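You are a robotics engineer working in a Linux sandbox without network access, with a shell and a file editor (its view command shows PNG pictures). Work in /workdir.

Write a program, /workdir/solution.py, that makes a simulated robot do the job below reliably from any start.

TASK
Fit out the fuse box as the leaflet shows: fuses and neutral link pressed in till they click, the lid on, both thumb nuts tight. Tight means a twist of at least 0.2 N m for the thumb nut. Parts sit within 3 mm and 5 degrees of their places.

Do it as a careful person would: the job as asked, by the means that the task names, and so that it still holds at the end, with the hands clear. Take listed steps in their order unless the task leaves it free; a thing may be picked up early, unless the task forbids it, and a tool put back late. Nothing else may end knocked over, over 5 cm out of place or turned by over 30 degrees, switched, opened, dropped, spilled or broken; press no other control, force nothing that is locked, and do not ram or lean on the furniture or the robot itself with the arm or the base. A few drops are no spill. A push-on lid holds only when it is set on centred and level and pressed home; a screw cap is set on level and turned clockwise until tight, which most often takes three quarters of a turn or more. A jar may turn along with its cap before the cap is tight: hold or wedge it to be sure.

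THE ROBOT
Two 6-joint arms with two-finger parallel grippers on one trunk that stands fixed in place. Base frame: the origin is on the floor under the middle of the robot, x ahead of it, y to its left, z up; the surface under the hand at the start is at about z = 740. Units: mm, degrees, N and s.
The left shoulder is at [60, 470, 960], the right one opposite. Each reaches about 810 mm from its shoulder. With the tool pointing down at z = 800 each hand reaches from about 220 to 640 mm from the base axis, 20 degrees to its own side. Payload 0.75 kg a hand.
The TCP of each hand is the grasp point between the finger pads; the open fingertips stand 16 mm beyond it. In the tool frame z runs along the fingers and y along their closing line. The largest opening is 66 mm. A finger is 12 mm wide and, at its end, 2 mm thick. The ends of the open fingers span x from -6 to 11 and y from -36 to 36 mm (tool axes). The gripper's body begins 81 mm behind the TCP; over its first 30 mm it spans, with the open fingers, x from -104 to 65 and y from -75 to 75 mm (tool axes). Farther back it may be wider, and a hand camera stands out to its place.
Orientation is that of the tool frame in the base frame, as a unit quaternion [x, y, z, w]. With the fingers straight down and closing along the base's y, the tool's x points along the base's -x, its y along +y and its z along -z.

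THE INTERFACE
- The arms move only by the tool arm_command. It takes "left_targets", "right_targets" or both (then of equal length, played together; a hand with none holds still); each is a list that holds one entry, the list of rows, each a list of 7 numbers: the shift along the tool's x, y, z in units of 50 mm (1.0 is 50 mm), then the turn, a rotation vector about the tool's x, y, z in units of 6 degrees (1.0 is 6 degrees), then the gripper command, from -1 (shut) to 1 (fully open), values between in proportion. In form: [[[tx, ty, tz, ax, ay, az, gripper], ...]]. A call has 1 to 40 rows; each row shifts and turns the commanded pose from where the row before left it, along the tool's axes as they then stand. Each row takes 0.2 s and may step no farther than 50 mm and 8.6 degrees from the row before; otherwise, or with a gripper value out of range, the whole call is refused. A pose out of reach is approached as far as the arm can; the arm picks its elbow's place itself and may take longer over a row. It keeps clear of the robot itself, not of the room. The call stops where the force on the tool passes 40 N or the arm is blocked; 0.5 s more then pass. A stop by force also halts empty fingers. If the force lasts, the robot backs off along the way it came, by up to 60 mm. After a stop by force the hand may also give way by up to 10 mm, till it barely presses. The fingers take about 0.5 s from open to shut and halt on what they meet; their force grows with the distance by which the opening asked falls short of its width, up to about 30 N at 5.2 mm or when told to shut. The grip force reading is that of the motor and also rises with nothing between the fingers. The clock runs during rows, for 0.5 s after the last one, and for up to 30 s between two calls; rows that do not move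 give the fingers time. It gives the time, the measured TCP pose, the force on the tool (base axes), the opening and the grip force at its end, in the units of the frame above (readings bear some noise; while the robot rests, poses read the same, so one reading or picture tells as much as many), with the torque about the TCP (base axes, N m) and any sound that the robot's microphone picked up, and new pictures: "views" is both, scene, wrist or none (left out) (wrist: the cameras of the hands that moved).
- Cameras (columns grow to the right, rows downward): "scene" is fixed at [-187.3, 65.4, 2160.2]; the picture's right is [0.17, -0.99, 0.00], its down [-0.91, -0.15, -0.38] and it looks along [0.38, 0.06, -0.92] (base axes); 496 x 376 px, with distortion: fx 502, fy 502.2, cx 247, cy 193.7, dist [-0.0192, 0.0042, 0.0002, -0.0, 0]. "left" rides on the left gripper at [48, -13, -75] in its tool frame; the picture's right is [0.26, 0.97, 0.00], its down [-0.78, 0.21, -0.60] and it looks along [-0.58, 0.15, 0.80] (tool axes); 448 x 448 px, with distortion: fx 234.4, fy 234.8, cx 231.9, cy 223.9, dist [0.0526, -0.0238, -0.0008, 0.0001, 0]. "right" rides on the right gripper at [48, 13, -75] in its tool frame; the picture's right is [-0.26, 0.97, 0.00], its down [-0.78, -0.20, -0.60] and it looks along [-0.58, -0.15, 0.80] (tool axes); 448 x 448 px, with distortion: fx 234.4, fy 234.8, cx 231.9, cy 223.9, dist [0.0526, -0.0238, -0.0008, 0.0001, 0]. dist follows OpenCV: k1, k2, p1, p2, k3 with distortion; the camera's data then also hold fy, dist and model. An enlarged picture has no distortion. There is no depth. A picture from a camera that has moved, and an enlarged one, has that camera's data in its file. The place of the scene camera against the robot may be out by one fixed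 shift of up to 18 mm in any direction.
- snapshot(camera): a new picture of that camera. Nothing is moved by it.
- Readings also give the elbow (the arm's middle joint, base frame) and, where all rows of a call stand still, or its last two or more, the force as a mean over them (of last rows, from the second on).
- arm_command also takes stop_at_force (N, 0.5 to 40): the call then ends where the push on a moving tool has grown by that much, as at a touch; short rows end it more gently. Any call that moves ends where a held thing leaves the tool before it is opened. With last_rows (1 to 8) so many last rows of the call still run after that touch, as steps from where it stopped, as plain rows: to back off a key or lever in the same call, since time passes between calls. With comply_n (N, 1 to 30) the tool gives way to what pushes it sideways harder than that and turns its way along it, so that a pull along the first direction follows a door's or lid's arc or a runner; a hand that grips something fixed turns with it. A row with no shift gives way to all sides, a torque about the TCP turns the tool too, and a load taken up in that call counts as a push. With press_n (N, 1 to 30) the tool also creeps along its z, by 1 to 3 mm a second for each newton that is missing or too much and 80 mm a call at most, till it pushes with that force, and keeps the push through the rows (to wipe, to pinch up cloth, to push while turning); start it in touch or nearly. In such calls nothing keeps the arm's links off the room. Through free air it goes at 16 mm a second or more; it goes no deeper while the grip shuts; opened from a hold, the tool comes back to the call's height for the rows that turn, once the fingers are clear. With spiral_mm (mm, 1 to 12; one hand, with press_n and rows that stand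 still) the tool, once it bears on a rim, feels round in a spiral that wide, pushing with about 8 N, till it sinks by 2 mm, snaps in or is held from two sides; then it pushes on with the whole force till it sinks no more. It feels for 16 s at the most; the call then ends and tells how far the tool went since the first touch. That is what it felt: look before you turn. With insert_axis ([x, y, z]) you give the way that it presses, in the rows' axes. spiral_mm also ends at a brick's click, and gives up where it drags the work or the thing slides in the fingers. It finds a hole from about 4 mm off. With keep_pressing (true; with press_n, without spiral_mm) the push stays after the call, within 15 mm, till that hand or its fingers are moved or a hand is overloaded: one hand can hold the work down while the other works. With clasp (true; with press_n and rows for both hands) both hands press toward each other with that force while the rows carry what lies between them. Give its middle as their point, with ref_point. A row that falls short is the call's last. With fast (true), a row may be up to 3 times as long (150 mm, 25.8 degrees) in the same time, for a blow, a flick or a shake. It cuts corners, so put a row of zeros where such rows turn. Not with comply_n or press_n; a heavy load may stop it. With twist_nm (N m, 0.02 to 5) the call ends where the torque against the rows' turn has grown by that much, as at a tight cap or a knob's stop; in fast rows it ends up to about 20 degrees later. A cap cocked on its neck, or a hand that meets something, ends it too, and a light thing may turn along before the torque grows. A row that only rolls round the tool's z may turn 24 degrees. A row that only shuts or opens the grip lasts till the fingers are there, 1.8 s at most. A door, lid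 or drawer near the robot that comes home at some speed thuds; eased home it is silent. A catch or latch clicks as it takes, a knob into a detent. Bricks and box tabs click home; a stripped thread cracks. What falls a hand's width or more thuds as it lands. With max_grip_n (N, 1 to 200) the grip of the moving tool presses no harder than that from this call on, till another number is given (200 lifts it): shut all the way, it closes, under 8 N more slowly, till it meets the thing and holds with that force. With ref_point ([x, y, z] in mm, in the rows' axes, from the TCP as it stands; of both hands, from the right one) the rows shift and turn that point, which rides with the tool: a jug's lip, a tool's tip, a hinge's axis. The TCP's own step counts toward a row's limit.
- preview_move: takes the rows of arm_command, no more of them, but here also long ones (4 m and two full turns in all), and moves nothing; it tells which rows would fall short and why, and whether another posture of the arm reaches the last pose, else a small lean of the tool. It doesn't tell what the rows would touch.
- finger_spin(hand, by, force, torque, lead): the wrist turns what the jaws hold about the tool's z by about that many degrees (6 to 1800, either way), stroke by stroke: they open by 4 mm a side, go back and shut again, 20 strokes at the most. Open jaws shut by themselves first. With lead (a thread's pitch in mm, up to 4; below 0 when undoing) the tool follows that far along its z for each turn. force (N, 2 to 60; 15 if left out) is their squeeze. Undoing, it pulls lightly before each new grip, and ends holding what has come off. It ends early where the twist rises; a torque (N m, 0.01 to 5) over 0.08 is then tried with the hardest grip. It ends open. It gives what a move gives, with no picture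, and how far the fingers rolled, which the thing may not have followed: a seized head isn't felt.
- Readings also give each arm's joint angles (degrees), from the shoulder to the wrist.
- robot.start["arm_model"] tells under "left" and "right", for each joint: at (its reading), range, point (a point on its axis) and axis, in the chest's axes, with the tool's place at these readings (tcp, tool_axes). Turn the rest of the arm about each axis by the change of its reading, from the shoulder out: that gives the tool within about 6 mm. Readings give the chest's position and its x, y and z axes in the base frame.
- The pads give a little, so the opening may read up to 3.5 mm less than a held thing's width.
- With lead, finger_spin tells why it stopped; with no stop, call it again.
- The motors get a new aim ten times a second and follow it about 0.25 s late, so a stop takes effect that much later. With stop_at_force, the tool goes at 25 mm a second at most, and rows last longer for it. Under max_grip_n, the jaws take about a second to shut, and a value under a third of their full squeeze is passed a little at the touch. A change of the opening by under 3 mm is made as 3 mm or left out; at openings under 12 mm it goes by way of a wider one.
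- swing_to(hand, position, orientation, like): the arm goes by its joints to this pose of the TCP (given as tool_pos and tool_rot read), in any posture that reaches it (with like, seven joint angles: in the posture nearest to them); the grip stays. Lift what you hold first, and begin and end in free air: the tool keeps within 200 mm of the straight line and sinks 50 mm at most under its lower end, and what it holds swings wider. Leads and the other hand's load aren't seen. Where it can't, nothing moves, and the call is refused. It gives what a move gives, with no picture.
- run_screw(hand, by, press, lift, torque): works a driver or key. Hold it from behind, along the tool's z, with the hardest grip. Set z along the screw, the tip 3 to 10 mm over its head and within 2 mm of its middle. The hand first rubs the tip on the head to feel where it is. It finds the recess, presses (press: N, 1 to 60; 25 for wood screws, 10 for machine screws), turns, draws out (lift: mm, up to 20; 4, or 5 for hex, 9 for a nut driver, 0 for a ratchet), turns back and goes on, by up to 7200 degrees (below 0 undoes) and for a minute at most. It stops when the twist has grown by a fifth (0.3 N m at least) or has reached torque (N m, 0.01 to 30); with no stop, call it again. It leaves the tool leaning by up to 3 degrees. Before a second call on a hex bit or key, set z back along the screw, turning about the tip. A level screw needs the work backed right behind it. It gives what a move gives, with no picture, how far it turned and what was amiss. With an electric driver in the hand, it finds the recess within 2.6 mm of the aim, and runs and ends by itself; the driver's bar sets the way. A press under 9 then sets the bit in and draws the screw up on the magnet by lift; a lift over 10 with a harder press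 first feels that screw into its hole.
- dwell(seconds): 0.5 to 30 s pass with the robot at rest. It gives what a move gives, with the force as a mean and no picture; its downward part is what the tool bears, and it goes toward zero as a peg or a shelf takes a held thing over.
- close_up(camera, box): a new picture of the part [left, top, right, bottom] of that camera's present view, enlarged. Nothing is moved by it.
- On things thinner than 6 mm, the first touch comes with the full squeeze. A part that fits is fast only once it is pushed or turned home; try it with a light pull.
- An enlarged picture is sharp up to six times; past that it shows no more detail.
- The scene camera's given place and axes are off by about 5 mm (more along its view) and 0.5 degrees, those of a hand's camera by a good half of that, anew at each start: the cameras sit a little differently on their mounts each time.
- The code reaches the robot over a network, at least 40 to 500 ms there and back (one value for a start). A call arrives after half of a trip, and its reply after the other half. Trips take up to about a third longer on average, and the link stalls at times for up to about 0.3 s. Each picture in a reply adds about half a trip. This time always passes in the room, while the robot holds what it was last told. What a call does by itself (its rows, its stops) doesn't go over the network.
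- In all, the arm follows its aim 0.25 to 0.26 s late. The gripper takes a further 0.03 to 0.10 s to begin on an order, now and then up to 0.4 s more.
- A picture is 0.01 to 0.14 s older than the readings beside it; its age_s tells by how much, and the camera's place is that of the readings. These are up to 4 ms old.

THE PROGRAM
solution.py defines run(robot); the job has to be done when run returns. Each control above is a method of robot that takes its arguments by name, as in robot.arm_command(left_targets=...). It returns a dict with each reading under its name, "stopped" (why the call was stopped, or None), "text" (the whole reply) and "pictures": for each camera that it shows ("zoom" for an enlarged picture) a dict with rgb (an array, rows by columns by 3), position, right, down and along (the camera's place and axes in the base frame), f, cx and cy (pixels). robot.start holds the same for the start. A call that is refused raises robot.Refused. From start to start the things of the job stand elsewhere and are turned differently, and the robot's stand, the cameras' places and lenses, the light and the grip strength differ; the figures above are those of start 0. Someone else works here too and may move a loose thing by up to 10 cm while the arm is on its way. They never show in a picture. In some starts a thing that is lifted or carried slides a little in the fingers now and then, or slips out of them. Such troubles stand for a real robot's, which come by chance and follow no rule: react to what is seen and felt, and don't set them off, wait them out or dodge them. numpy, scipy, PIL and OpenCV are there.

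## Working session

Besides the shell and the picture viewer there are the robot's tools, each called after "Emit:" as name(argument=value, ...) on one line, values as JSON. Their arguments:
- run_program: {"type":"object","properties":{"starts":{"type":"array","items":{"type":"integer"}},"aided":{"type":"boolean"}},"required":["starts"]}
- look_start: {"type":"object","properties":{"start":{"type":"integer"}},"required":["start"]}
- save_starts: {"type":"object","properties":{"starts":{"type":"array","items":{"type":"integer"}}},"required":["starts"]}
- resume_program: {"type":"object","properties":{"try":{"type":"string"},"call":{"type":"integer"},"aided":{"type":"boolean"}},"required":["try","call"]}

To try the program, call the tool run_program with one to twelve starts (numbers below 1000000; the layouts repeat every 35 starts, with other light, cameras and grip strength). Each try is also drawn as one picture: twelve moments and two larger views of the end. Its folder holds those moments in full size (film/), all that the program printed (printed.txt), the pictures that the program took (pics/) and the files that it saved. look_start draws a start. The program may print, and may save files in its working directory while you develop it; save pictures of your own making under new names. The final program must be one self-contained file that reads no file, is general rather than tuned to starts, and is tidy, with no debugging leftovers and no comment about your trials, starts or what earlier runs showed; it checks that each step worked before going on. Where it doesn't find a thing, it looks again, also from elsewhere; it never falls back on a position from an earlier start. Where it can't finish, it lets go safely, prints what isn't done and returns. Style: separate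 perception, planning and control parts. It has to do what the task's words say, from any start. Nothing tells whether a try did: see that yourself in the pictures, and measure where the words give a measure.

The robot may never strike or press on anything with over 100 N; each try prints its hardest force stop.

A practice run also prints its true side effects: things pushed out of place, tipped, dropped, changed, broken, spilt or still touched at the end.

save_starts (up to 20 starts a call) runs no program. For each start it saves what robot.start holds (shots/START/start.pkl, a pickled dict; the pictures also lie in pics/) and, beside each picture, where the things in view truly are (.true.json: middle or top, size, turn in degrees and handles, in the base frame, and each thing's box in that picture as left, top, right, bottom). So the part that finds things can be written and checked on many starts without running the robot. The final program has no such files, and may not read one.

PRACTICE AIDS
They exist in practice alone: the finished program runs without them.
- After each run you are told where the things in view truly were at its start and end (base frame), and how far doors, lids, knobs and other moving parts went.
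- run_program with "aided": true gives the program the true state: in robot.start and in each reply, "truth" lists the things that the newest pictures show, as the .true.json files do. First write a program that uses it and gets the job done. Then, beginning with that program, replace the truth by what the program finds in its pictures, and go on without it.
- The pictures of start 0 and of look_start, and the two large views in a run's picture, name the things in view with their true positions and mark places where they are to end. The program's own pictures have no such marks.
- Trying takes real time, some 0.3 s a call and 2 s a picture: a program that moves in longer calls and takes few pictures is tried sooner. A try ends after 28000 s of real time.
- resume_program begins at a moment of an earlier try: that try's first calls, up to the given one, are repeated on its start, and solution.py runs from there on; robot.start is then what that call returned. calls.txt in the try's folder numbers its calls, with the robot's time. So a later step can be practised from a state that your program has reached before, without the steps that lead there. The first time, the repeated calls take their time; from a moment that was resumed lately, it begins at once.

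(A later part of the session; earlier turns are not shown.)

```bash
cd /workdir; grep -n -E "TAKE|FIT|TROUBLE|RECEIVES" runs/029_start120/dev.txt | sed -n '20,48p' | cut -c1-150
```

```text
414: 199   799s TAKE right fuse#9 [229.2  23.2 753.9] width 55.8 lean -21 q [  61.2   47.1   75.    22.    59.7 -104.2]
439: 216   858s TAKE right fuse#9 [ 382.1 -248.9  754.5] width 55.8 lean 45 q [16.4 48.4 85.3 29.8 81.1 29.1]
463: 232   909s TAKE left fuse#9 [291.8   3.2 763.9] width 28.2 lean 0 q [ 62.6  46.4  72.6  -0.2  61.  -89.2]
479: 242   943s FIT left fuse L2 lean 0 q [34.2 32.1 97.1  0.2 50.8 31.2] offsets [ 1.4 -0.1 -0.1  0.1  0.2  2.6]
495: 249   974s    RECEIVES True [ 0.8 -1.7 18.2 -0.2 -0.2 -0.1]
508: 257   999s TAKE left fuse#11 [556.8  62.5 754. ] width 39.6 lean -20 q [ 36.1  60.7  48.    6.3  51.5 -20.5]
532: 272  1048s TAKE right fuse#11 [280.5  -1.  754.5] width 55.8 lean -45 q [  48.    43.9   94.3   63.3   47.  -124.3]
558: 288  1119s TAKE left fuse#11 [290.2   0.9 763.9] width 28.2 lean 0 q [ 62.9  46.7  72.1  -0.2  61.2 -88.8]
574: 300  1154s FIT left fuse L3 lean 0 q [39.  36.3 89.   0.2 54.7 36. ] offsets [ 1.3 -0.  -0.2  0.1  0.2  2.5]
590: 307  1183s    RECEIVES True [ 1.1  0.1 16.9  0.1 -0.   0.1]
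603: 315  1207s TAKE right neutral link#6 [ 313.9 -116.1  752.2] width 43.6 lean -42 q [  42.3   60.3   58.9   20.9   95.7 -148.4]
618: 325  1243s FIT right neutral link lean 50 q [50.  58.8 59.7 57.8 32.8 94.6] offsets [ 0.2 -1.1  1.3  2.1  0.5  3.3]
634: 333  1278s    RECEIVES False [-1.9 -4.8 30.7 -1.3  0.4  0.3]
650: 341  1306s    RECEIVES False [-2.5 -3.8 30.5 -0.9  0.9  0. ]
666: 349  1334s    RECEIVES False [-1.2 -3.4 30.5 -0.8  0.7  0. ]
682: 357  1363s    RECEIVES False [-1.2 -3.  30.2 -1.   0.5 -0. ]
697: 364  1391s    RECEIVES False [-1.3 -4.3 30.2 -1.3  0.9  0.6]
699: 365  1395s TROUBLE the neutral link didn't enter
728: 383  1445s TAKE right neutral link#6 [ 327.4 -251.2  763.6] width 13.6 lean 0 q [ 39.   21.6 119.3  -2.2  38.5   6.6]
754: 402  1493s TAKE left neutral link#6 [289.5  -0.3 763.7] width 13.6 lean 0 q [62.8 46.7 70.4 -0.1 62.9  1.3]
772: 412  1523s FIT left neutral link lean 0 q [43.4 40.7 78.7 -0.2 60.7 40.6] offsets [ 1.1 -0.1 -0.1  0.1  0.2  2.5]
787: 418  1544s    RECEIVES True [ 1.   0.3 17.7 -0.2 -0.3 -0.2]
800: 426  1571s TAKE left partition#15 [504.1  12.6 778.9] width 3 lean 30 q [  51.9   52.7   58.8  -28.1   50.2 -115.6]
824: 438  1605s FIT left partition 1 lean 30 q [ 51.8  28.  106.6 -44.4  34.2 -95.8] offsets [ 1.1 -0.1 -0.1  0.1  0.1  2.5]
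849: 451  1666s    RECEIVES False [-3.  -4.5  4.6  0.  -0.3  0.9]
871: 462  1711s    RECEIVES False [-2.2 -3.7  7.6 -0.4 -0.4 -0.2]
892: 472  1751s    RECEIVES False [-1.2 -3.9  6.6 -0.3 -0.4 -0.4]
914: 483  1793s    RECEIVES False [-0.8 -4.4  8.1 -0.7 -0.5 -0.3]
936: 494  1834s    RECEIVES False [-6.  -9.3 16.8 -0.1 -0.5 -1.8]
```

```bash
cd /workdir; for r in runs/029_start* runs/025_start*; do awk -v r=$r '/see.? +fuse box/ {for(i=1;i<=NF;i++){if($i=="sup")s=$(i+1); if($i=="n")n=$(i+1)}; if(n>=300){t++; if(s<0.3)a++; else if(s<0.4)b++; else if(s<0.5)c++}} END{printf "%s n=%d <.3:%d <.4:%d <.5:%d\n", substr(r,6), t,a,b,c}' $r/dev.txt; done | paste - -
```

```text
029_start105 n=99 <.3:3 <.4:2 <.5:2	029_start108 n=13 <.3:0 <.4:0 <.5:0
029_start120 n=161 <.3:43 <.4:2 <.5:8	029_start147 n=107 <.3:5 <.4:1 <.5:3
029_start38 n=92 <.3:4 <.4:2 <.5:1	029_start53 n=96 <.3:5 <.4:0 <.5:4
029_start71 n=103 <.3:8 <.4:2 <.5:0	029_start72 n=94 <.3:4 <.4:1 <.5:4
029_start76 n=91 <.3:1 <.4:2 <.5:3	029_start79 n=91 <.3:4 <.4:2 <.5:2
029_start80 n=92 <.3:6 <.4:0 <.5:3	029_start84 n=93 <.3:3 <.4:3 <.5:0
025_start38 n=20 <.3:0 <.4:0 <.5:0	025_start39 n=97 <.3:3 <.4:2 <.5:4
025_start40 n=90 <.3:3 <.4:2 <.5:2	025_start42 n=109 <.3:3 <.4:4 <.5:2
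025_start43 n=98 <.3:8 <.4:1 <.5:2	025_start44 n=89 <.3:4 <.4:2 <.5:7
025_start46 n=94 <.3:4 <.4:5 <.5:0	025_start47 n=103 <.3:7 <.4:4 <.5:0
025_start48 n=102 <.3:4 <.4:3 <.5:0	025_start50 n=92 <.3:9 <.4:3 <.5:2
025_start52 n=109 <.3:5 <.4:2 <.5:1	025_start53 n=105 <.3:9 <.4:0 <.5:0
```

```bash
cd /workdir; sed -n 1,58p src/10_geometry.py; cat src/25_kinds.py
```

```text
import contextlib
import itertools

import cv2
import numpy as np
from scipy.linalg import block_diag
from scipy.optimize import linear_sum_assignment
from scipy.spatial import ConvexHull
from scipy.spatial.transform import Rotation


# =====================================================================================
# Geometry. Lengths in mm, angles in degrees; a pose is a 4 x 4 matrix.
# =====================================================================================

RAD = np.pi / 180
EX, EY, EZ = np.eye(3)
TABLE_Z = 740.0


def unit(v):
    v = np.asarray(v, float)
    return v / np.maximum(np.linalg.norm(v, axis=-1, keepdims=True), 1e-12)


def rot(vector):
    """Rotation matrix of a rotation vector."""
    return cv2.Rodrigues(np.asarray(vector, float) * RAD)[0]


def rotvec(matrix):
    return Rotation.from_matrix(matrix).as_rotvec(degrees=True)


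def pose(place=(0, 0, 0), axes=None):
    T = np.eye(4)
    T[:3, 3] = place
    if axes is not None:
        T[:3, :3] = axes
    return T


def turn(x=0.0, y=0.0, z=0.0):
    return pose(axes=rot((x, y, z)))


def shift(x=0.0, y=0.0, z=0.0):
    return pose((x, y, z))


def inv(T):
    return pose(-T[:3, :3].T @ T[:3, 3], T[:3, :3].T)


def apply(T, points):
    return np.asarray(points, float) @ T[:3, :3].T + T[:3, 3]




# =====================================================================================
# The kinds of things: how they lie, how they are found and held, and where they belong.
# =====================================================================================

TIP = np.array([3.5, 0.0, 16.0])


class Grip:
    """The tool's pose in a thing's frame and the width between the fingers. Only a grip that fits may
    be used to put the thing into the box."""

    def __init__(self, T, width, cost, fits):
        self.pose, self.width, self.cost, self.fits = T, width, cost, fits
        self.to_take, self.to_leave = min(width + 14, 66), min(max(width + 7, 14), 66)


def pinch(axis, width, tips, leans, way_in=-EZ, cost=0.0, fits=True, tip=TIP, lift=0.0):
    """Grips that close along an axis with the fingertips at given points, leaning about that axis.
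    A share of lift raises the leaning ones, whose corners reach lower."""
    grips = []
    for point, lean, sign in itertools.product(tips, leans, SIGNS):
        z = rot(lean * axis) @ way_in
        R = np.c_[np.cross(sign * axis, z), sign * axis, z]
        grips.append(Grip(pose(point - R @ tip + lift * abs(np.sin(lean * RAD)) * EZ, R), width, cost, fits))
    return grips


class Kind:
    """mark is a patch to look for: its colour's name, its middle, its radius and how far off it may seem.
    rests are turns that leave the thing lying on a table, each with the headings to be told apart; in those
    of falls it lies only after a fall. twins are the headings at which it is the same again; after a flip
    it only looks much the same. Its weight is in N. guise is the shape to search for, if that is another."""

    def __init__(self, name, shape, mark, rests, grips=(), twins=(0, 180), falls=(), flips=(), weight=0.0, guise=None):
        self.name, self.shape, self.grips, self.flips, self.weight = name, shape, grips, flips, weight
        self.guise = guise or shape
        self.colour, self.mark, self.mark_radius, self.slack = mark
        self.twins = [turn(z=a) for a in twins]
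        self.hull = Solid(shape.points, GREY).skin(shape.radius / 6)
        self.rests, self.falls = ([(self.grounded(T), headings) for T, headings in lies] for lies in (rests, falls))

    def lies(self, fallen):
        return self.rests + self.falls * fallen

    def grounded(self, T):
        """The pose raised or lowered till the thing just touches the plane z = 0."""
        return shift(z=-apply(T, self.shape.points)[:, 2].min()) @ T

    def settled(self, T):
        """The pose on the table that a thing falls into from T."""
        ups = [(rest @ twin)[2, :3] for rest, _ in self.lies(True) for twin in self.twins]
        up = T[:3, :3] @ max(ups, key=lambda up: up @ T[2, :3])
        return shift(z=TABLE_Z) @ self.grounded(nudge(T, np.r_[0, 0, 0, unit(np.cross(up, EZ)) * angle(up, EZ)]))


UPRIGHT, ON_SIDE, ON_END, UPSIDE_DOWN = turn(), turn(x=90), turn(y=90), turn(x=180)
HALF_ROUND, ALL_ROUND, FACING = range(0, 180, 12), range(0, 360, 12), range(-30, 31, 5)
LEANS = (-50, -40, -30, -20, -10, 0, 10, 20, 30, 40, 50)


def sideways(width, height, ahead, up):
    """Grips from foot to top on a thing that lies on its side. At the farthest lean the fingertips go
    ahead of its middle and up from it by so much."""
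    return [grip for s in SIGNS for lean in (*LEANS, -45, 45) for grip in
            pinch(EZ, width, [(-s * ahead * lean / 50, -s * up * abs(lean) / 50, height)], [lean], s * EY, 1.0, False)]


def endways(width, y, z, leans, cost):
    """Grips on the two ends of a thing, beside its blades. At a lean of 90 they come straight at its side."""
    return [grip for s in SIGNS for grip in pinch(-s * EX, width, [(0, s * y, z)], leans, cost=cost, fits=False)]


def grommet_kind(name, half):
    return Kind(name, grommet_shape(half), ("black", (0, 0, 13), 12, 12), [(UPRIGHT, HALF_ROUND)],
                pinch(EY, 17.9, [(0, 0, 13)], LEANS) + pinch(EY, 17.9, [(0, 0, 18)], (*LEANS, -35, 35), cost=1.5)
                + pinch(EY, 17.9, [(-7, 0, 17), (7, 0, 17)], (-42, -36, 36, 42), cost=4.0)
                + pinch(EX, 2 * half, [(0, 0, 12)], LEANS[1::2], cost=3.0, fits=False)
                + pinch(EX, 2 * half, [(0, 0, 13)], (-90, -50, -45, 45, 50, 90), cost=3.0, fits=False)
                + sideways(25.5, 12.75, 0, 0), falls=[(ON_SIDE, HALF_ROUND), (ON_END, HALF_ROUND)])


def cover_kind(name, colour):
    return Kind(name + " cover", cover_shape(colour), (name, (0, 0, 12), 35, 24), [(UPRIGHT, range(0, 180, 5))],
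                pinch(EX, 43.4, [(0, 0, 12)], LEANS, lift=4) + pinch(EY, 11.4, [(0, 0, 12)], LEANS, lift=4)
                + pinch(EY, 11.4, [(-14, 0, 12), (14, 0, 12)], LEANS, cost=2.0, lift=4)
                + pinch(EX, 43.4, [(0, 0, 15)], (-104, -70, -63, 63, 70, 104), cost=2.0, fits=False),
                falls=[(turn(x=104.4), range(0, 360, 5))])


BOX = Kind("fuse box", box_shape(), ("brown", (0, 0, 30), 55, 40), [(UPRIGHT, FACING)])
LEAFLET = Kind("leaflet", leaflet_shape(), ("pale", (40, 0, 80), 70, 130), [(UPRIGHT, FACING)])
RACK = Kind("rack", rack_shape(), ("brown", (0, 0, 35), 35, 25), [(UPRIGHT, FACING)], guise=rack_shape(RACK_SLOTS))
WIDE_GROMMET, NARROW_GROMMET = grommet_kind("wide grommet", 27), grommet_kind("narrow grommet", 19)
FUSE = Kind("fuse", fuse_shape(), ("pale", (0, 0, 20), 16, 12),
            [(UPRIGHT, HALF_ROUND), (ON_SIDE, ALL_ROUND), (UPSIDE_DOWN, ())],
            pinch(EY, 28.2, [(0, 0, 23)], LEANS) + pinch(EY, 28.2, [(0, 0, 28)], LEANS, cost=1.0) + sideways(39.6, 20, 7, 5)
            + endways(55.8, 5.5, 28.5, (40, 45, 50), 0.0) + endways(55.8, 8, 24, [70], 3.0)
            + endways(55.8, 8, 13, [110], 3.0) + endways(55.8, 7, 8, (120, 130, 140), 3.0),
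            flips=[shift(z=40) @ UPSIDE_DOWN])
LINK = Kind("neutral link", link_shape(), ("blue", (0, 0, 22), 16, 9), [(UPRIGHT, HALF_ROUND), (ON_SIDE, ALL_ROUND)],
            pinch(EY, 13.6, [(0, 0, 31)], LEANS, lift=4) + pinch(EX, 43.6, [(0, 0, 35)], (*LEANS, -45, 45), cost=0.5)
            + sideways(47.4, 24, -8, 0) + endways(43.6, 0, 36, (60, 75, 90), 1.0)
            + endways(54.4, 6, 6.5, (120, 130, 140), 4.0) + pinch(EY, 21.6, [(0, 0, 14)], (160, 180, 200), fits=False),
            falls=[(UPSIDE_DOWN, HALF_ROUND)])
PARTITION = Kind("partition", partition_shape(), ("brown", (0, 0, 33), 25, 12),
                 [(UPRIGHT, HALF_ROUND)], pinch(EY, 3, [(0, 0, 53)], LEANS, lift=3)
                 + pinch(EY, 3, [(-15, 0, 53), (15, 0, 53)], LEANS, cost=1.0, lift=3)
                 + pinch(EY, 3, [(-28, 0, 51), (28, 0, 51)], (*LEANS, -60, 60), cost=2.0, fits=False),
                 falls=[(ON_SIDE, HALF_ROUND)])
GREEN_COVER, YELLOW_COVER = cover_kind("green", GREEN), cover_kind("yellow", YELLOW)
LID = Kind("lid", lid_shape(), ("yellow", (-51, 0, LID_HEIGHT), 8, 10), [(UPRIGHT, range(0, 360, 5))],
           pinch(EX, 15, [(0, 0, 61)], LEANS[1:-1]), twins=[0], weight=3.0)
NUT_WIDTH = 27.0
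NUT = Kind("thumb nut", nut_shape(), ("red", (0, 0, 14), 9, 4), [(UPRIGHT, [0])],
           [grip for axis in (rot(a * EZ) @ EY for a in range(0, 180, 30))
            for grip in pinch(axis, NUT_WIDTH, [(0, 0, 5)], [0], tip=TIP * EZ)
            + pinch(axis, NUT_WIDTH, [(0, 0, 10)], (-45, -30, -15, 15, 30, 45), cost=1.0, fits=False)
            + pinch(axis, NUT_WIDTH, [(0, 0, 12)], (-135, 135, 180), cost=1.0, fits=False)]
           + pinch(EX, NUT_WIDTH, [(0, 0, 12)], (-105, -90, -75, -60, 60, 75, 90, 105), cost=1.0, fits=False)
           + sideways(20, 10, 0, 0), range(0, 360, 30),
           [(turn(x=57), range(0, 360, 20)), (ON_SIDE, range(0, 360, 20)), (UPSIDE_DOWN, [0])])


class Seat:
    """A place in the box for one thing. entry is how high above it the thing first has to fit. half is half
    the length of what goes in, where that fits closely from end to end."""

    LEAD_COSTS = {-8.0: 0.0, 8.0: 0.0, -5.0: 6.0, 5.0: 6.0}

    def __init__(self, name, kind, T, entry, presses=(12, 24, 31), half=0.0, clicks=False):
        self.name, self.kind, self.pose, self.entry, self.presses = name, kind, T, entry, presses
        self.half, self.clicks = half, clicks

    def receives(self, T, aim):
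        """Whether a thing at a pose from the seat's is inside the mouth with both ends, as it was aimed to be."""
        reach = self.half or min(self.kind.shape.high[0], 48)
        ends = np.array([(-reach, 0, 0), (reach, 0, 0)])
        offsets = apply(T, ends) - ends
        return np.abs(offsets[:, :2]).max() < 3.2 and offsets[:, 2].max() < max(aim[2, 3] + 4, self.entry - 9)

    @staticmethod
    def holds(T, share=1.0):
        """Whether a thing at a pose from the seat's is within a share of the tolerance. It can't be too low."""
        miss = between(np.eye(4), T)
        miss[2] = max(miss[2], 0)
        return np.linalg.norm(miss[:3]) < 3 * share and np.linalg.norm(miss[3:]) < 5 * share

    def way_in(self, lead, sway):
        """Poses, from the seat's, that lead the thing into the mouth. A close fit goes in by the corner at one
        end, which is then drawn up against its side of the mouth; lead is that end and how far it dips.
        A loose fit sways on its way down."""
        end, dip = np.sign(lead), abs(lead)
        if not self.half:
            phases, heights = np.linspace(0, 4 * np.pi, 17), np.linspace(5, -9, 17)
            return [shift(end * sway * np.sin(phase), 0.5 * sway * np.sin(phase / 2), self.entry + height)
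                    for phase, height in zip(phases, heights)][::1 if sway else 4]
        slant, beyond = np.degrees(np.arcsin(dip / 2 / self.half)), 2 + 0.5 * sway
        keys = ((0, -3, 5, 1), (4, -3, 1.5 - dip, 1), (8, beyond, 1 - dip, 1), (10, beyond, 1 - dip, 1),
                (14, beyond, -3 - dip, 0.5), (18, 0, -15, 0))
        rows, *columns = np.transpose(keys)
        return [shift(end * (self.half + x), 0, self.entry + z) @ turn(y=end * slant * share) @ shift(-end * self.half)
                for x, z, share in np.transpose([np.interp(np.arange(19), rows, column) for column in columns])]


ACROSS, FIRMLY = turn(z=90), (26, 32, 37, 42)
LID_SEAT = Seat("lid", LID, shift(z=WALL_TOP), 12.5)
STEPS = (
    [Seat("far left grommet", NARROW_GROMMET, shift(93.05, 30, 10) @ ACROSS, 26, FIRMLY, half=14),
     Seat("far right grommet", NARROW_GROMMET, shift(93.05, -34, 10) @ ACROSS, 26, FIRMLY, half=14),
     Seat("near grommet", WIDE_GROMMET, shift(-93.05, 0, 10) @ ACROSS, 26, FIRMLY, half=22)],
    [*(Seat(f"fuse L{k + 1}", FUSE, shift(0, y, 15.2), 27.5, FIRMLY, clicks=True) for k, y in enumerate(WAYS[:3])),
     Seat("neutral link", LINK, shift(0, WAYS[3], 15.2), 27.5, FIRMLY, clicks=True)],
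    [Seat(f"partition {k + 1}", PARTITION, shift(0, y, 6), 22, half=44) for k, y in enumerate(sorted(GUIDES))],
    [Seat("green cover", GREEN_COVER, shift(58, 0, 29.9) @ ACROSS, 13.2),
     Seat("yellow cover", YELLOW_COVER, shift(-58, 0, 29.9) @ ACROSS, 13.2)],
    [LID_SEAT],
    [Seat(name + " thumb nut", NUT, shift(x, y, WALL_TOP + LID_HEIGHT), STUD_TOP - WALL_TOP - LID_HEIGHT)
     for name, (x, y) in zip(("far", "near"), POSTS)],
)
```

```bash
cd /workdir; cat src/55_planner.py; cat dev/build.sh
```

```text
# =====================================================================================
# Planning: which hand takes a thing by which grip, where it puts it, and by what path.
# =====================================================================================

SIDES = ("left", "right")
DOWN = np.diag([-1.0, 1.0, -1.0])
MARGINS = np.array([1, 3, 6, 10, 16])
FINGER_COSTS, BODY_COSTS = np.array([np.inf, 5, 1.5, 0.3, 0, 0]), np.array([np.inf, np.inf, 12, 3, 1, 0])
MOVE_COST = 8.0


class Gripper:
    """The room that a gripper takes, in the tool's frame."""

    SECTIONS = ((16, -3, 10, 0, 2), (-25, -16, 18, 3, 18.5), (-43, -25, 29, 5, 25), (-75, -25, 27, 6, 26))
    BRACKET = ((-25, -83), (-40, -83), (-104, -92), (-116, -113), (-74, -135), (14, -131), (14, -98))
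    BODY = [block(21, 75, (-99, -74), FINGER), block((20, 64), 26, (-96, -68), FINGER),
            Solid([(x, y, z) for x, z in BRACKET for y in (-26, 26)], FINGER), block(38, 38, (-245, -130), FINGER)]

    def __init__(self):
        finger = self.fingers(0)
        self.finger = np.vstack([finger[0].skin(5), finger[1].skin(10), finger[2].skin(14)])
        body = np.vstack([solid.skin(16 if solid.points[:, 2].min() < -140 else 10) for solid in self.BODY])
        self.body = body[np.min([solid.distance(body) for solid in self.BODY], axis=0) > -1]

    def fingers(self, gap):
        return [Solid([(x, s * (gap / 2 + y), z) for z, x0, x1, y0, y1 in pair for x in (x0, x1) for y in (y0, y1)], FINGER)
                for s in (1, -1) for pair in zip(self.SECTIONS, self.SECTIONS[1:])]

    def finger_points(self, gap):
        one = self.finger + (0, gap / 2, 0)
        return np.vstack([one, one * (1, -1, 1)])

    def points(self, gap):
        return np.vstack([self.finger_points(gap), self.body])

    def solids(self, gap):
        return self.fingers(gap) + self.BODY


GRIPPER = Gripper()


class Terrain:
    """The heights over the table of (solids, pose) pairs, widened by each of the margins, and such pairs
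    aloft, which may also be passed beneath. A tight terrain, for when no roomy way is left, lets fingers
    graze things and joints go nearer to their ends."""

    CORNER, SIZE = np.array([-200.0, -1000.0]), np.array([1200, 2000])

    def __init__(self, bodies, aloft=(), tight=False):
        self.heights, self.aloft, self.tight = np.zeros(self.SIZE, np.int16), aloft, tight
        for solids, T in bodies:
            for solid in solids:
                self.draw(solid, shift(*-self.CORNER, -TABLE_Z) @ T)
        layers = [self.heights]
        for more in np.diff(MARGINS, prepend=0):
            layers.append(cv2.dilate(layers[-1], disc(more)) + np.int16(more))
        if tight:
            layers[1] = np.maximum(self.heights - 2, 0)
        self.layers = np.stack(layers[1:], axis=-1).reshape(-1, len(MARGINS))

    def draw(self, solid, T):
        corners = apply(T, solid.points)
        cells = np.clip(corners[:, :2].round().astype(np.int32), 0, self.SIZE - 1).astype(np.int32)
        low, high = cells.min(axis=0), cells.max(axis=0) + 1
        mask = cv2.fillConvexPoly(np.zeros(high - low, np.uint8), cv2.convexHull((cells - low)[:, ::-1].copy()), 1)
        x, y = np.ogrid[low[0]:high[0], low[1]:high[1]]
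        top = np.full(mask.shape, corners[:, 2].max())
        for a, b, c, d in solid.planes @ inv(T):
            if c > 0.3:
                top = np.minimum(top, -(a * x + b * y + d) / c)
        window = self.heights[low[0]:high[0], low[1]:high[1]]
        window[:] = np.maximum(window, np.round(top) * mask)

    def level(self, poses, points):
        """For each pose, how many of the margins all of its points keep."""
        poses = np.reshape(poses, (-1, 4, 4))
        mapped = (shift(*-self.CORNER, -TABLE_Z) @ poses).astype(np.float32)
        columns, levels = np.c_[points, np.ones(len(points))].T.astype(np.float32), np.zeros(len(poses), int)
        for first in range(0, len(poses), 500):
            x, y, z = (mapped[first:first + 500, k] @ columns for k in range(3))
            cells = (np.clip(x + 0.5, 0, self.SIZE[0] - 1).astype(np.int32) * self.SIZE[1]
                     + np.clip(y + 0.5, 0, self.SIZE[1] - 1).astype(np.int32))
            levels[first:first + 500] = (self.layers[cells] <= z[..., None]).all(axis=1).sum(axis=1)
        for (solids, T), k in itertools.product(self.aloft, np.flatnonzero(levels)):
            local = apply(inv(T) @ poses[k], points)
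            levels[k] = min(levels[k], np.sum(min(solid.distance(local).min() for solid in solids) > 2 * MARGINS))
        return levels

    def room(self, outline):
        """How far each cell is from the table's outline and from anything that stands on it."""
        table = cv2.fillConvexPoly(np.zeros(self.SIZE, np.uint8), (outline - self.CORNER)[:, ::-1].astype(np.int32), 1)
        return cv2.distanceTransform(table * (self.heights == 0), cv2.DIST_L2, 5)


def strain(q, slack=0.0):
    """The cost of postures: it grows toward the ends of the joints' ranges and is infinite close to them."""
    values = np.stack([q[..., 1], -q[..., 1], -q[..., 2], q[..., 2], np.abs(q[..., 3]), -q[..., 4], q[..., 4],
                       np.abs(q[..., 5])], axis=-1)
    easy, hard, limit = np.array([(50, 64, 66.5), (70, 95, 95), (-62, -33, -30), (150, 168, 168), (70, 150, 150),
                                  (-32, -14, -12), (105, 120, 120), (125, 163, 163)]).T
    share = np.maximum((values - easy) / (hard - easy), 0)
    return np.where(np.all(values <= limit + slack, axis=-1), 4 * np.square(share).sum(axis=-1), np.inf)


class Move:
    """A hand carries a thing by a grip to a target pose: its seat, a place on the table, or one in the air,
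    where the other hand takes it over by the grip onward."""

    def __init__(self, cost, side, grip, target, final=False, onward=None):
        self.cost, self.side, self.grip, self.target, self.final, self.onward = cost, side, grip, target, final, onward


class Planner:
    def __init__(self, world, arms):
        self.world, self.arms = world, arms
        self.stands = [([block((-200, 118), 142, (-220, -115), FINGER), lathe(0, 0, ((-115, 122), (-50, 122), (60, 100)), FINGER)],
                        pose(arm.shoulder)) for arm in arms.values()]
        self.stands.append(([block((-200, 118), 470, (-220, -115), FINGER)], pose(sum(arm.shoulder for arm in arms.values()) / 2)))

    def terrain(self, but=(), more=(), aloft=(), tight=False):
        return Terrain([(shape.solids, T) for shape, T in self.world.bodies(but)] + self.stands + list(more), aloft, tight)

    def tool_costs(self, side, tools, gaps, terrain, rise=40.0):
        """The cost of standing at tool poses, and of rising from them, with the fingers open by gaps."""
        arm = self.arms[side]
        costs = strain(arm.inverse(tools), 1.2 * terrain.tight)
        costs[~np.isfinite(arm.inverse(shift(z=rise * (1 - terrain.tight / 4)) @ tools)[:, 2])] = np.inf
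        alive = np.isfinite(costs)
        costs[alive] += BODY_COSTS[terrain.level(tools[alive], GRIPPER.body)]
        for gap in np.unique(gaps):
            alive = np.isfinite(costs) & (gaps == gap)
            costs[alive] += FINGER_COSTS[terrain.level(tools[alive], GRIPPER.finger_points(gap))]
        return costs

    def hold_costs(self, side, poses, grips, terrain, fitting=False):
        """The cost of holding a thing at each pose (rows) by each grip (columns)."""
        tools = np.asarray(poses)[:, None] @ np.array([grip.pose for grip in grips])
        lean = np.degrees(np.arccos(np.clip(-tools[..., 2, 2], -1, 1)))
        own = np.array([grip.cost if grip.fits or not fitting else np.inf for grip in grips])
        costs = np.where((np.abs(tools[..., 2, 1]) < 0.2) & (lean < 63), own + (1 + fitting) * (lean / 33) ** 2, np.inf)
        gaps = np.array([grip.to_leave if fitting else grip.to_take for grip in grips])
        alive = np.isfinite(costs)
        costs[alive] += self.tool_costs(side, tools[alive], np.broadcast_to(gaps, alive.shape)[alive], terrain)
        return costs

    def fit_costs(self, side, seat, goals, grips, terrain):
        """Like hold_costs, for leading a thing into a seat by the best of its ways in."""
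        costs = self.hold_costs(side, goals, grips, terrain, True)
        if not seat.half:
            return costs
        slanted = [self.hold_costs(side, np.array(goals) @ seat.way_in(lead, 0)[4], grips, terrain, True) + cost
                   for lead, cost in seat.LEAD_COSTS.items()]
        return (costs + np.min(slanted, axis=0)) / 2

    def approaches(self, side, thing, grips, terrain):
        """The cost of picking a thing up by each grip, and the tool's pose for it in the thing's frame.
        If need be, a small thing on the table is approached askew."""
        middle = apply(thing.pose, thing.shape.centre)
        skews = np.array((0, -14, 14) if thing.parent is None and thing.shape.radius < 60 else (0,))
        poses = np.array([shift(*middle) @ turn(z=skew) @ shift(*-middle) @ thing.pose for skew in skews])
        costs = self.hold_costs(side, poses, grips, terrain) + 0.8 * np.abs(skews)[:, None]
        costs += [5 * sum(np.allclose(grip.pose[:3, 2:], other.pose[:3, 2:], atol=0.1) for other in thing.failed_grips)
                  for grip in grips]
        return costs.min(axis=0), inv(thing.pose) @ poses[costs.argmin(axis=0)] @ np.array([grip.pose for grip in grips])

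    def approach(self, side, thing, grip):
        """The tool's pose in a thing's frame for picking it up by a grip."""
        for tight in (False, True):
            (cost,), (T,) = self.approaches(side, thing, [grip], self.terrain([thing], tight=tight))
            if np.isfinite(cost):
                break
        return T

    def spare_places(self, kind, rests, terrain, count=24):
        """Poses on free parts of the table, as near as may be to where both hands reach, and their costs."""
        spots = np.array(list(itertools.product(range(220, 620, 10), range(-400, 640, 10))))
        room = terrain.room(self.world.table)
        lies = [turn(z=yaw) @ pose(-apply(rest, kind.shape.centre) * (1, 1, 0)) @ rest
                for rest, headings in rests if headings for yaw in range(0, 360, 30)]
        spare = []
        for lie in lies:
            cells = (spots - terrain.CORNER)[:, None] + 5 * np.unique(np.round(apply(lie, kind.hull)[:, :2] / 5), axis=0)
            spare.append(room[tuple(cells.astype(int).transpose(2, 0, 1))].min(axis=1))
        costs = np.where(np.array(spare) > 15, 35 / np.maximum(spare, 1), np.inf)
        order = costs.min(axis=0) + np.abs(spots[:, 1]) / 100 + np.abs(spots[:, 0] - 300) / 150
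        poses, pose_costs = [], []
        for _ in range(count):
            best = np.argmin(order)
            if np.isfinite(order[best]):
                order[np.linalg.norm(spots - spots[best], axis=1) < 42] = np.inf
                for k in np.flatnonzero(np.isfinite(costs[:, best])):
                    poses.append(shift(*spots[best], TABLE_Z) @ lies[k])
                    pose_costs.append(costs[k, best])
        return np.reshape(poses, (-1, 4, 4)), np.array(pose_costs)

    def resting_place(self, side, thing, grip):
        """A pose on the table at which a held thing can be left, or None."""
        terrain = self.terrain([thing])
        places, costs = self.spare_places(thing.kind, thing.kind.lies(thing.fallen), terrain)
        costs = costs + self.hold_costs(side, places, [grip], terrain)[:, 0] + 10 * (places[:, 2, 2] < 0.99)
        return places[costs.argmin()] if np.isfinite(costs).any() else None

    def next_move(self, thing, seat, terrain, held=None, later=None):
        """The first move of the cheapest way to bring a thing to its seat, or None. held is the (side, grip)
        by which it is held already; later is the terrain at the time of the last move, if that differs."""
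        grips = thing.kind.grips
        goals = [self.world.box.pose @ seat.pose @ twin for twin in thing.kind.twins]

        def taking(ground):
            if held:
                return {side: np.array([0 if (side, grip) == held else np.inf for grip in grips]) for side in SIDES}
            return {side: self.approaches(side, thing, grips, ground)[0] for side in SIDES}

        later = later or terrain
        fits = {side: self.fit_costs(side, seat, goals, grips, later) for side in SIDES}
        moves = self.cheapest(taking(later), fits, grips, goals, final=True)
        if not (moves and moves[0].cost < 2 * MOVE_COST):
            moves += (self.handover if thing.kind is PARTITION else self.relay)(thing, taking(terrain), fits, later)
        return min(moves, key=lambda move: move.cost, default=None)

    @staticmethod
    def cheapest(takes, leaves, grips, targets, final=False):
        """The best move of each hand that has one, the cheapest first."""
        moves = []
        for side in SIDES:
            total = takes[side] + leaves[side] + MOVE_COST
            if total.size and np.isfinite(total.min()):
                target, grip = np.unravel_index(total.argmin(), total.shape)
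                moves.append(Move(total.min(), side, grips[grip], targets[target], final))
        return sorted(moves, key=lambda move: move.cost)

    def relay(self, thing, takes, fits, terrain):
        """Moves to a place on the table from which the seat is reached in a few more. A thing that has fallen
        may also be left nearly upright, to right itself."""
        kind = thing.kind
        places, place_costs = self.spare_places(kind, kind.lies(thing.fallen), terrain)
        if not len(places):
            return []
        holds = {side: self.hold_costs(side, places, kind.grips, terrain) for side in SIDES}
        targets, ends, sets = places, np.arange(len(places)), holds
        if thing.fallen:
            upright = np.flatnonzero(places[:, 2, 2] > 0.99)
            tipped = [kind.grounded(turn(x=tip)) for tip in (-20, 20)]
            tipped = np.concatenate([places[upright] @ T for T in tipped])
            targets, ends = np.concatenate([places, tipped]), np.r_[ends, upright, upright]
            sets = {side: np.vstack([holds[side], self.hold_costs(side, tipped, kind.grips, terrain) + 4]) for side in SIDES}
        onward = {side: fits[side].min(axis=0) for side in SIDES}
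        for _ in range(3):
            to_go = place_costs + MOVE_COST + np.min([(holds[side] + onward[side]).min(axis=1) for side in SIDES], axis=0)
            leaves = {side: sets[side] + to_go[ends, None] for side in SIDES}
            onward = {side: np.minimum(onward[side], leaves[side].min(axis=0)) for side in SIDES}
        return self.cheapest(takes, leaves, kind.grips, targets)

    def handover(self, thing, takes, fits, terrain):
        """Moves to a place in the air, where the other hand takes the thing over."""
        kind = thing.kind
        places = np.array([shift(x, y, TABLE_Z + 150) @ turn(z=yaw) @ turn(y=pitch) for x in (260, 330) for y in (-50, 0, 50)
                           for yaw in range(0, 360, 30) for pitch in (-20, -10, 0, 10, 20)])
        holds = {side: self.hold_costs(side, places, kind.grips, terrain) for side in SIDES}
        ways = np.array([grip.pose[:3, 2] for grip in kind.grips])
        moves = []
        for giver, taker in (SIDES, SIDES[::-1]):
            ends = takes[giver][:, None] + fits[taker].min(axis=0) + np.where(ways @ ways.T < 0.35, 0, np.inf)
            pairs = np.argwhere(np.isfinite(ends))
            between_ends = holds[giver][:, pairs[:, 0]] + holds[taker][:, pairs[:, 1]]
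            totals = ends[tuple(pairs.T)] + between_ends.min(axis=0) + 2 * MOVE_COST
            for k in np.argsort(totals)[:np.isfinite(totals).sum()]:
                first, second = (kind.grips[index] for index in pairs[k])
                if self.hands_apart(first, second):
                    moves.append(Move(totals[k], giver, first, places[between_ends[:, k].argmin()], onward=second))
                    break
        return moves

    @staticmethod
    def hands_apart(first, second):
        for one, other in ((first, second), (second, first)):
            T = inv(other.pose) @ one.pose
            body, fingers = apply(T, GRIPPER.body), apply(T, GRIPPER.finger_points(one.to_take))
            if any(solid.distance(body).min() < 18 for solid in GRIPPER.BODY):
                return False
            if any(solid.distance(fingers).min() < 9 for solid in GRIPPER.solids(other.to_take)):
                return False
        return True

    def viewpoints(self, side, mount, point, distance, terrain, way=-EZ):
        """Tool poses from which the hand's camera, looking about a given way, has a point above the fingers in
        its picture; the best first."""
        away = unit((point - self.arms[side].shoulder) * (1, 1, 0))
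        sight = unit(mount[:3, 2] + 0.8 * EZ)
        tools, costs = [], []
        for outward, yaw, raised in itertools.product((0, 20, 40, 60), range(0, 360, 30), (0, 15, 30)):
            R = rot(outward * np.cross(away, EZ)) @ rot(yaw * EZ) @ DOWN @ rot(raised * EY)
            tools.append(pose(point - R @ (mount[:3, 3] + distance * sight), R))
            costs.append((angle(R @ sight, way) / 20) ** 2 + (angle(R[:, 2], way) / 40) ** 2)
        tools = np.array(tools)
        costs = np.array(costs) + self.tool_costs(side, tools, np.full(len(tools), 66), terrain, 0)
        costs[terrain.level(tools, GRIPPER.points(66)) < len(MARGINS)] = np.inf
        return tools[np.argsort(costs)[:np.isfinite(costs).sum()]]

    def raised(self, side, q, rise):
        """The posture with the tool higher by rise, and drawn toward the shoulder if need be."""
        arm = self.arms[side]
        T = arm.forward(q)
        inward = unit((arm.shoulder - T[:3, 3]) * (1, 1, 0))
        for pull in range(0, 200, 10) if rise > 0 else ():
            higher = arm.inverse(pose(pull * inward + rise * EZ) @ T)
            if higher[2] > min(q[2], 35) and higher[4] > 8 and np.abs(higher - q)[[3, 5]].max() < 70:
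                return np.clip(higher, arm.range[:, 0] + 5, arm.range[:, 1] - 5)
        return q

    def path(self, side, first, last, points, terrain):
        """Postures, a row apart, that lead points on the tool clear of the terrain."""
        arm = self.arms[side]
        lowest = [apply(arm.forward(q), points)[:, 2].min() - TABLE_Z for q in (first, last)]
        needed = terrain.level(arm.forward(np.array([first, last])), points).min()
        best = (-1, None)
        far = np.linalg.norm((arm.forward(first) - arm.forward(last))[:2, 3]) > 60
        for height in (0, 60, 100, 130, 170, 220, 300)[2 * int(far):]:
            corners = [first, self.raised(side, first, height - lowest[0]), self.raised(side, last, height - lowest[1]), last]
            fine = np.vstack([np.linspace(a, b, 2 + int(4 * np.abs(b - a).max())) for a, b in zip(corners, corners[1:])])
            tools = arm.forward(fine)
            turns = Rotation.from_matrix(tools[:, :3, :3])
            rows = np.cumsum(np.r_[0, np.maximum(np.linalg.norm(np.diff(tools[:, :3, 3], axis=0), axis=1) / 36,
                                                 (turns[1:] * turns[:-1].inv()).magnitude() / RAD / 6.8)])
            level = terrain.level(tools[np.unique(np.searchsorted(rows, np.arange(0, rows[-1], 0.3)))], points).min(initial=needed)
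            if level > best[0]:
                steps = np.r_[0.35, 0.7, np.ones(max(int(np.ceil(rows[-1])) - 2, 0)), 0.65, 0.3]
                marks = np.cumsum(steps) / steps.sum() * rows[-1]
                best = (level, np.array([np.interp(marks, rows, joint) for joint in fine.T]).T)
            if level >= needed:
                break
        return best[1]
#!/bin/bash
cd /workdir
if [ "$1" = dev ]; then cat src/*.py dev/rec.py dev/harness.py > solution.py; else cat src/*.py > solution.py; fi
python3 -c "exec(open('solution.py').read())" && wc -l solution.py
```

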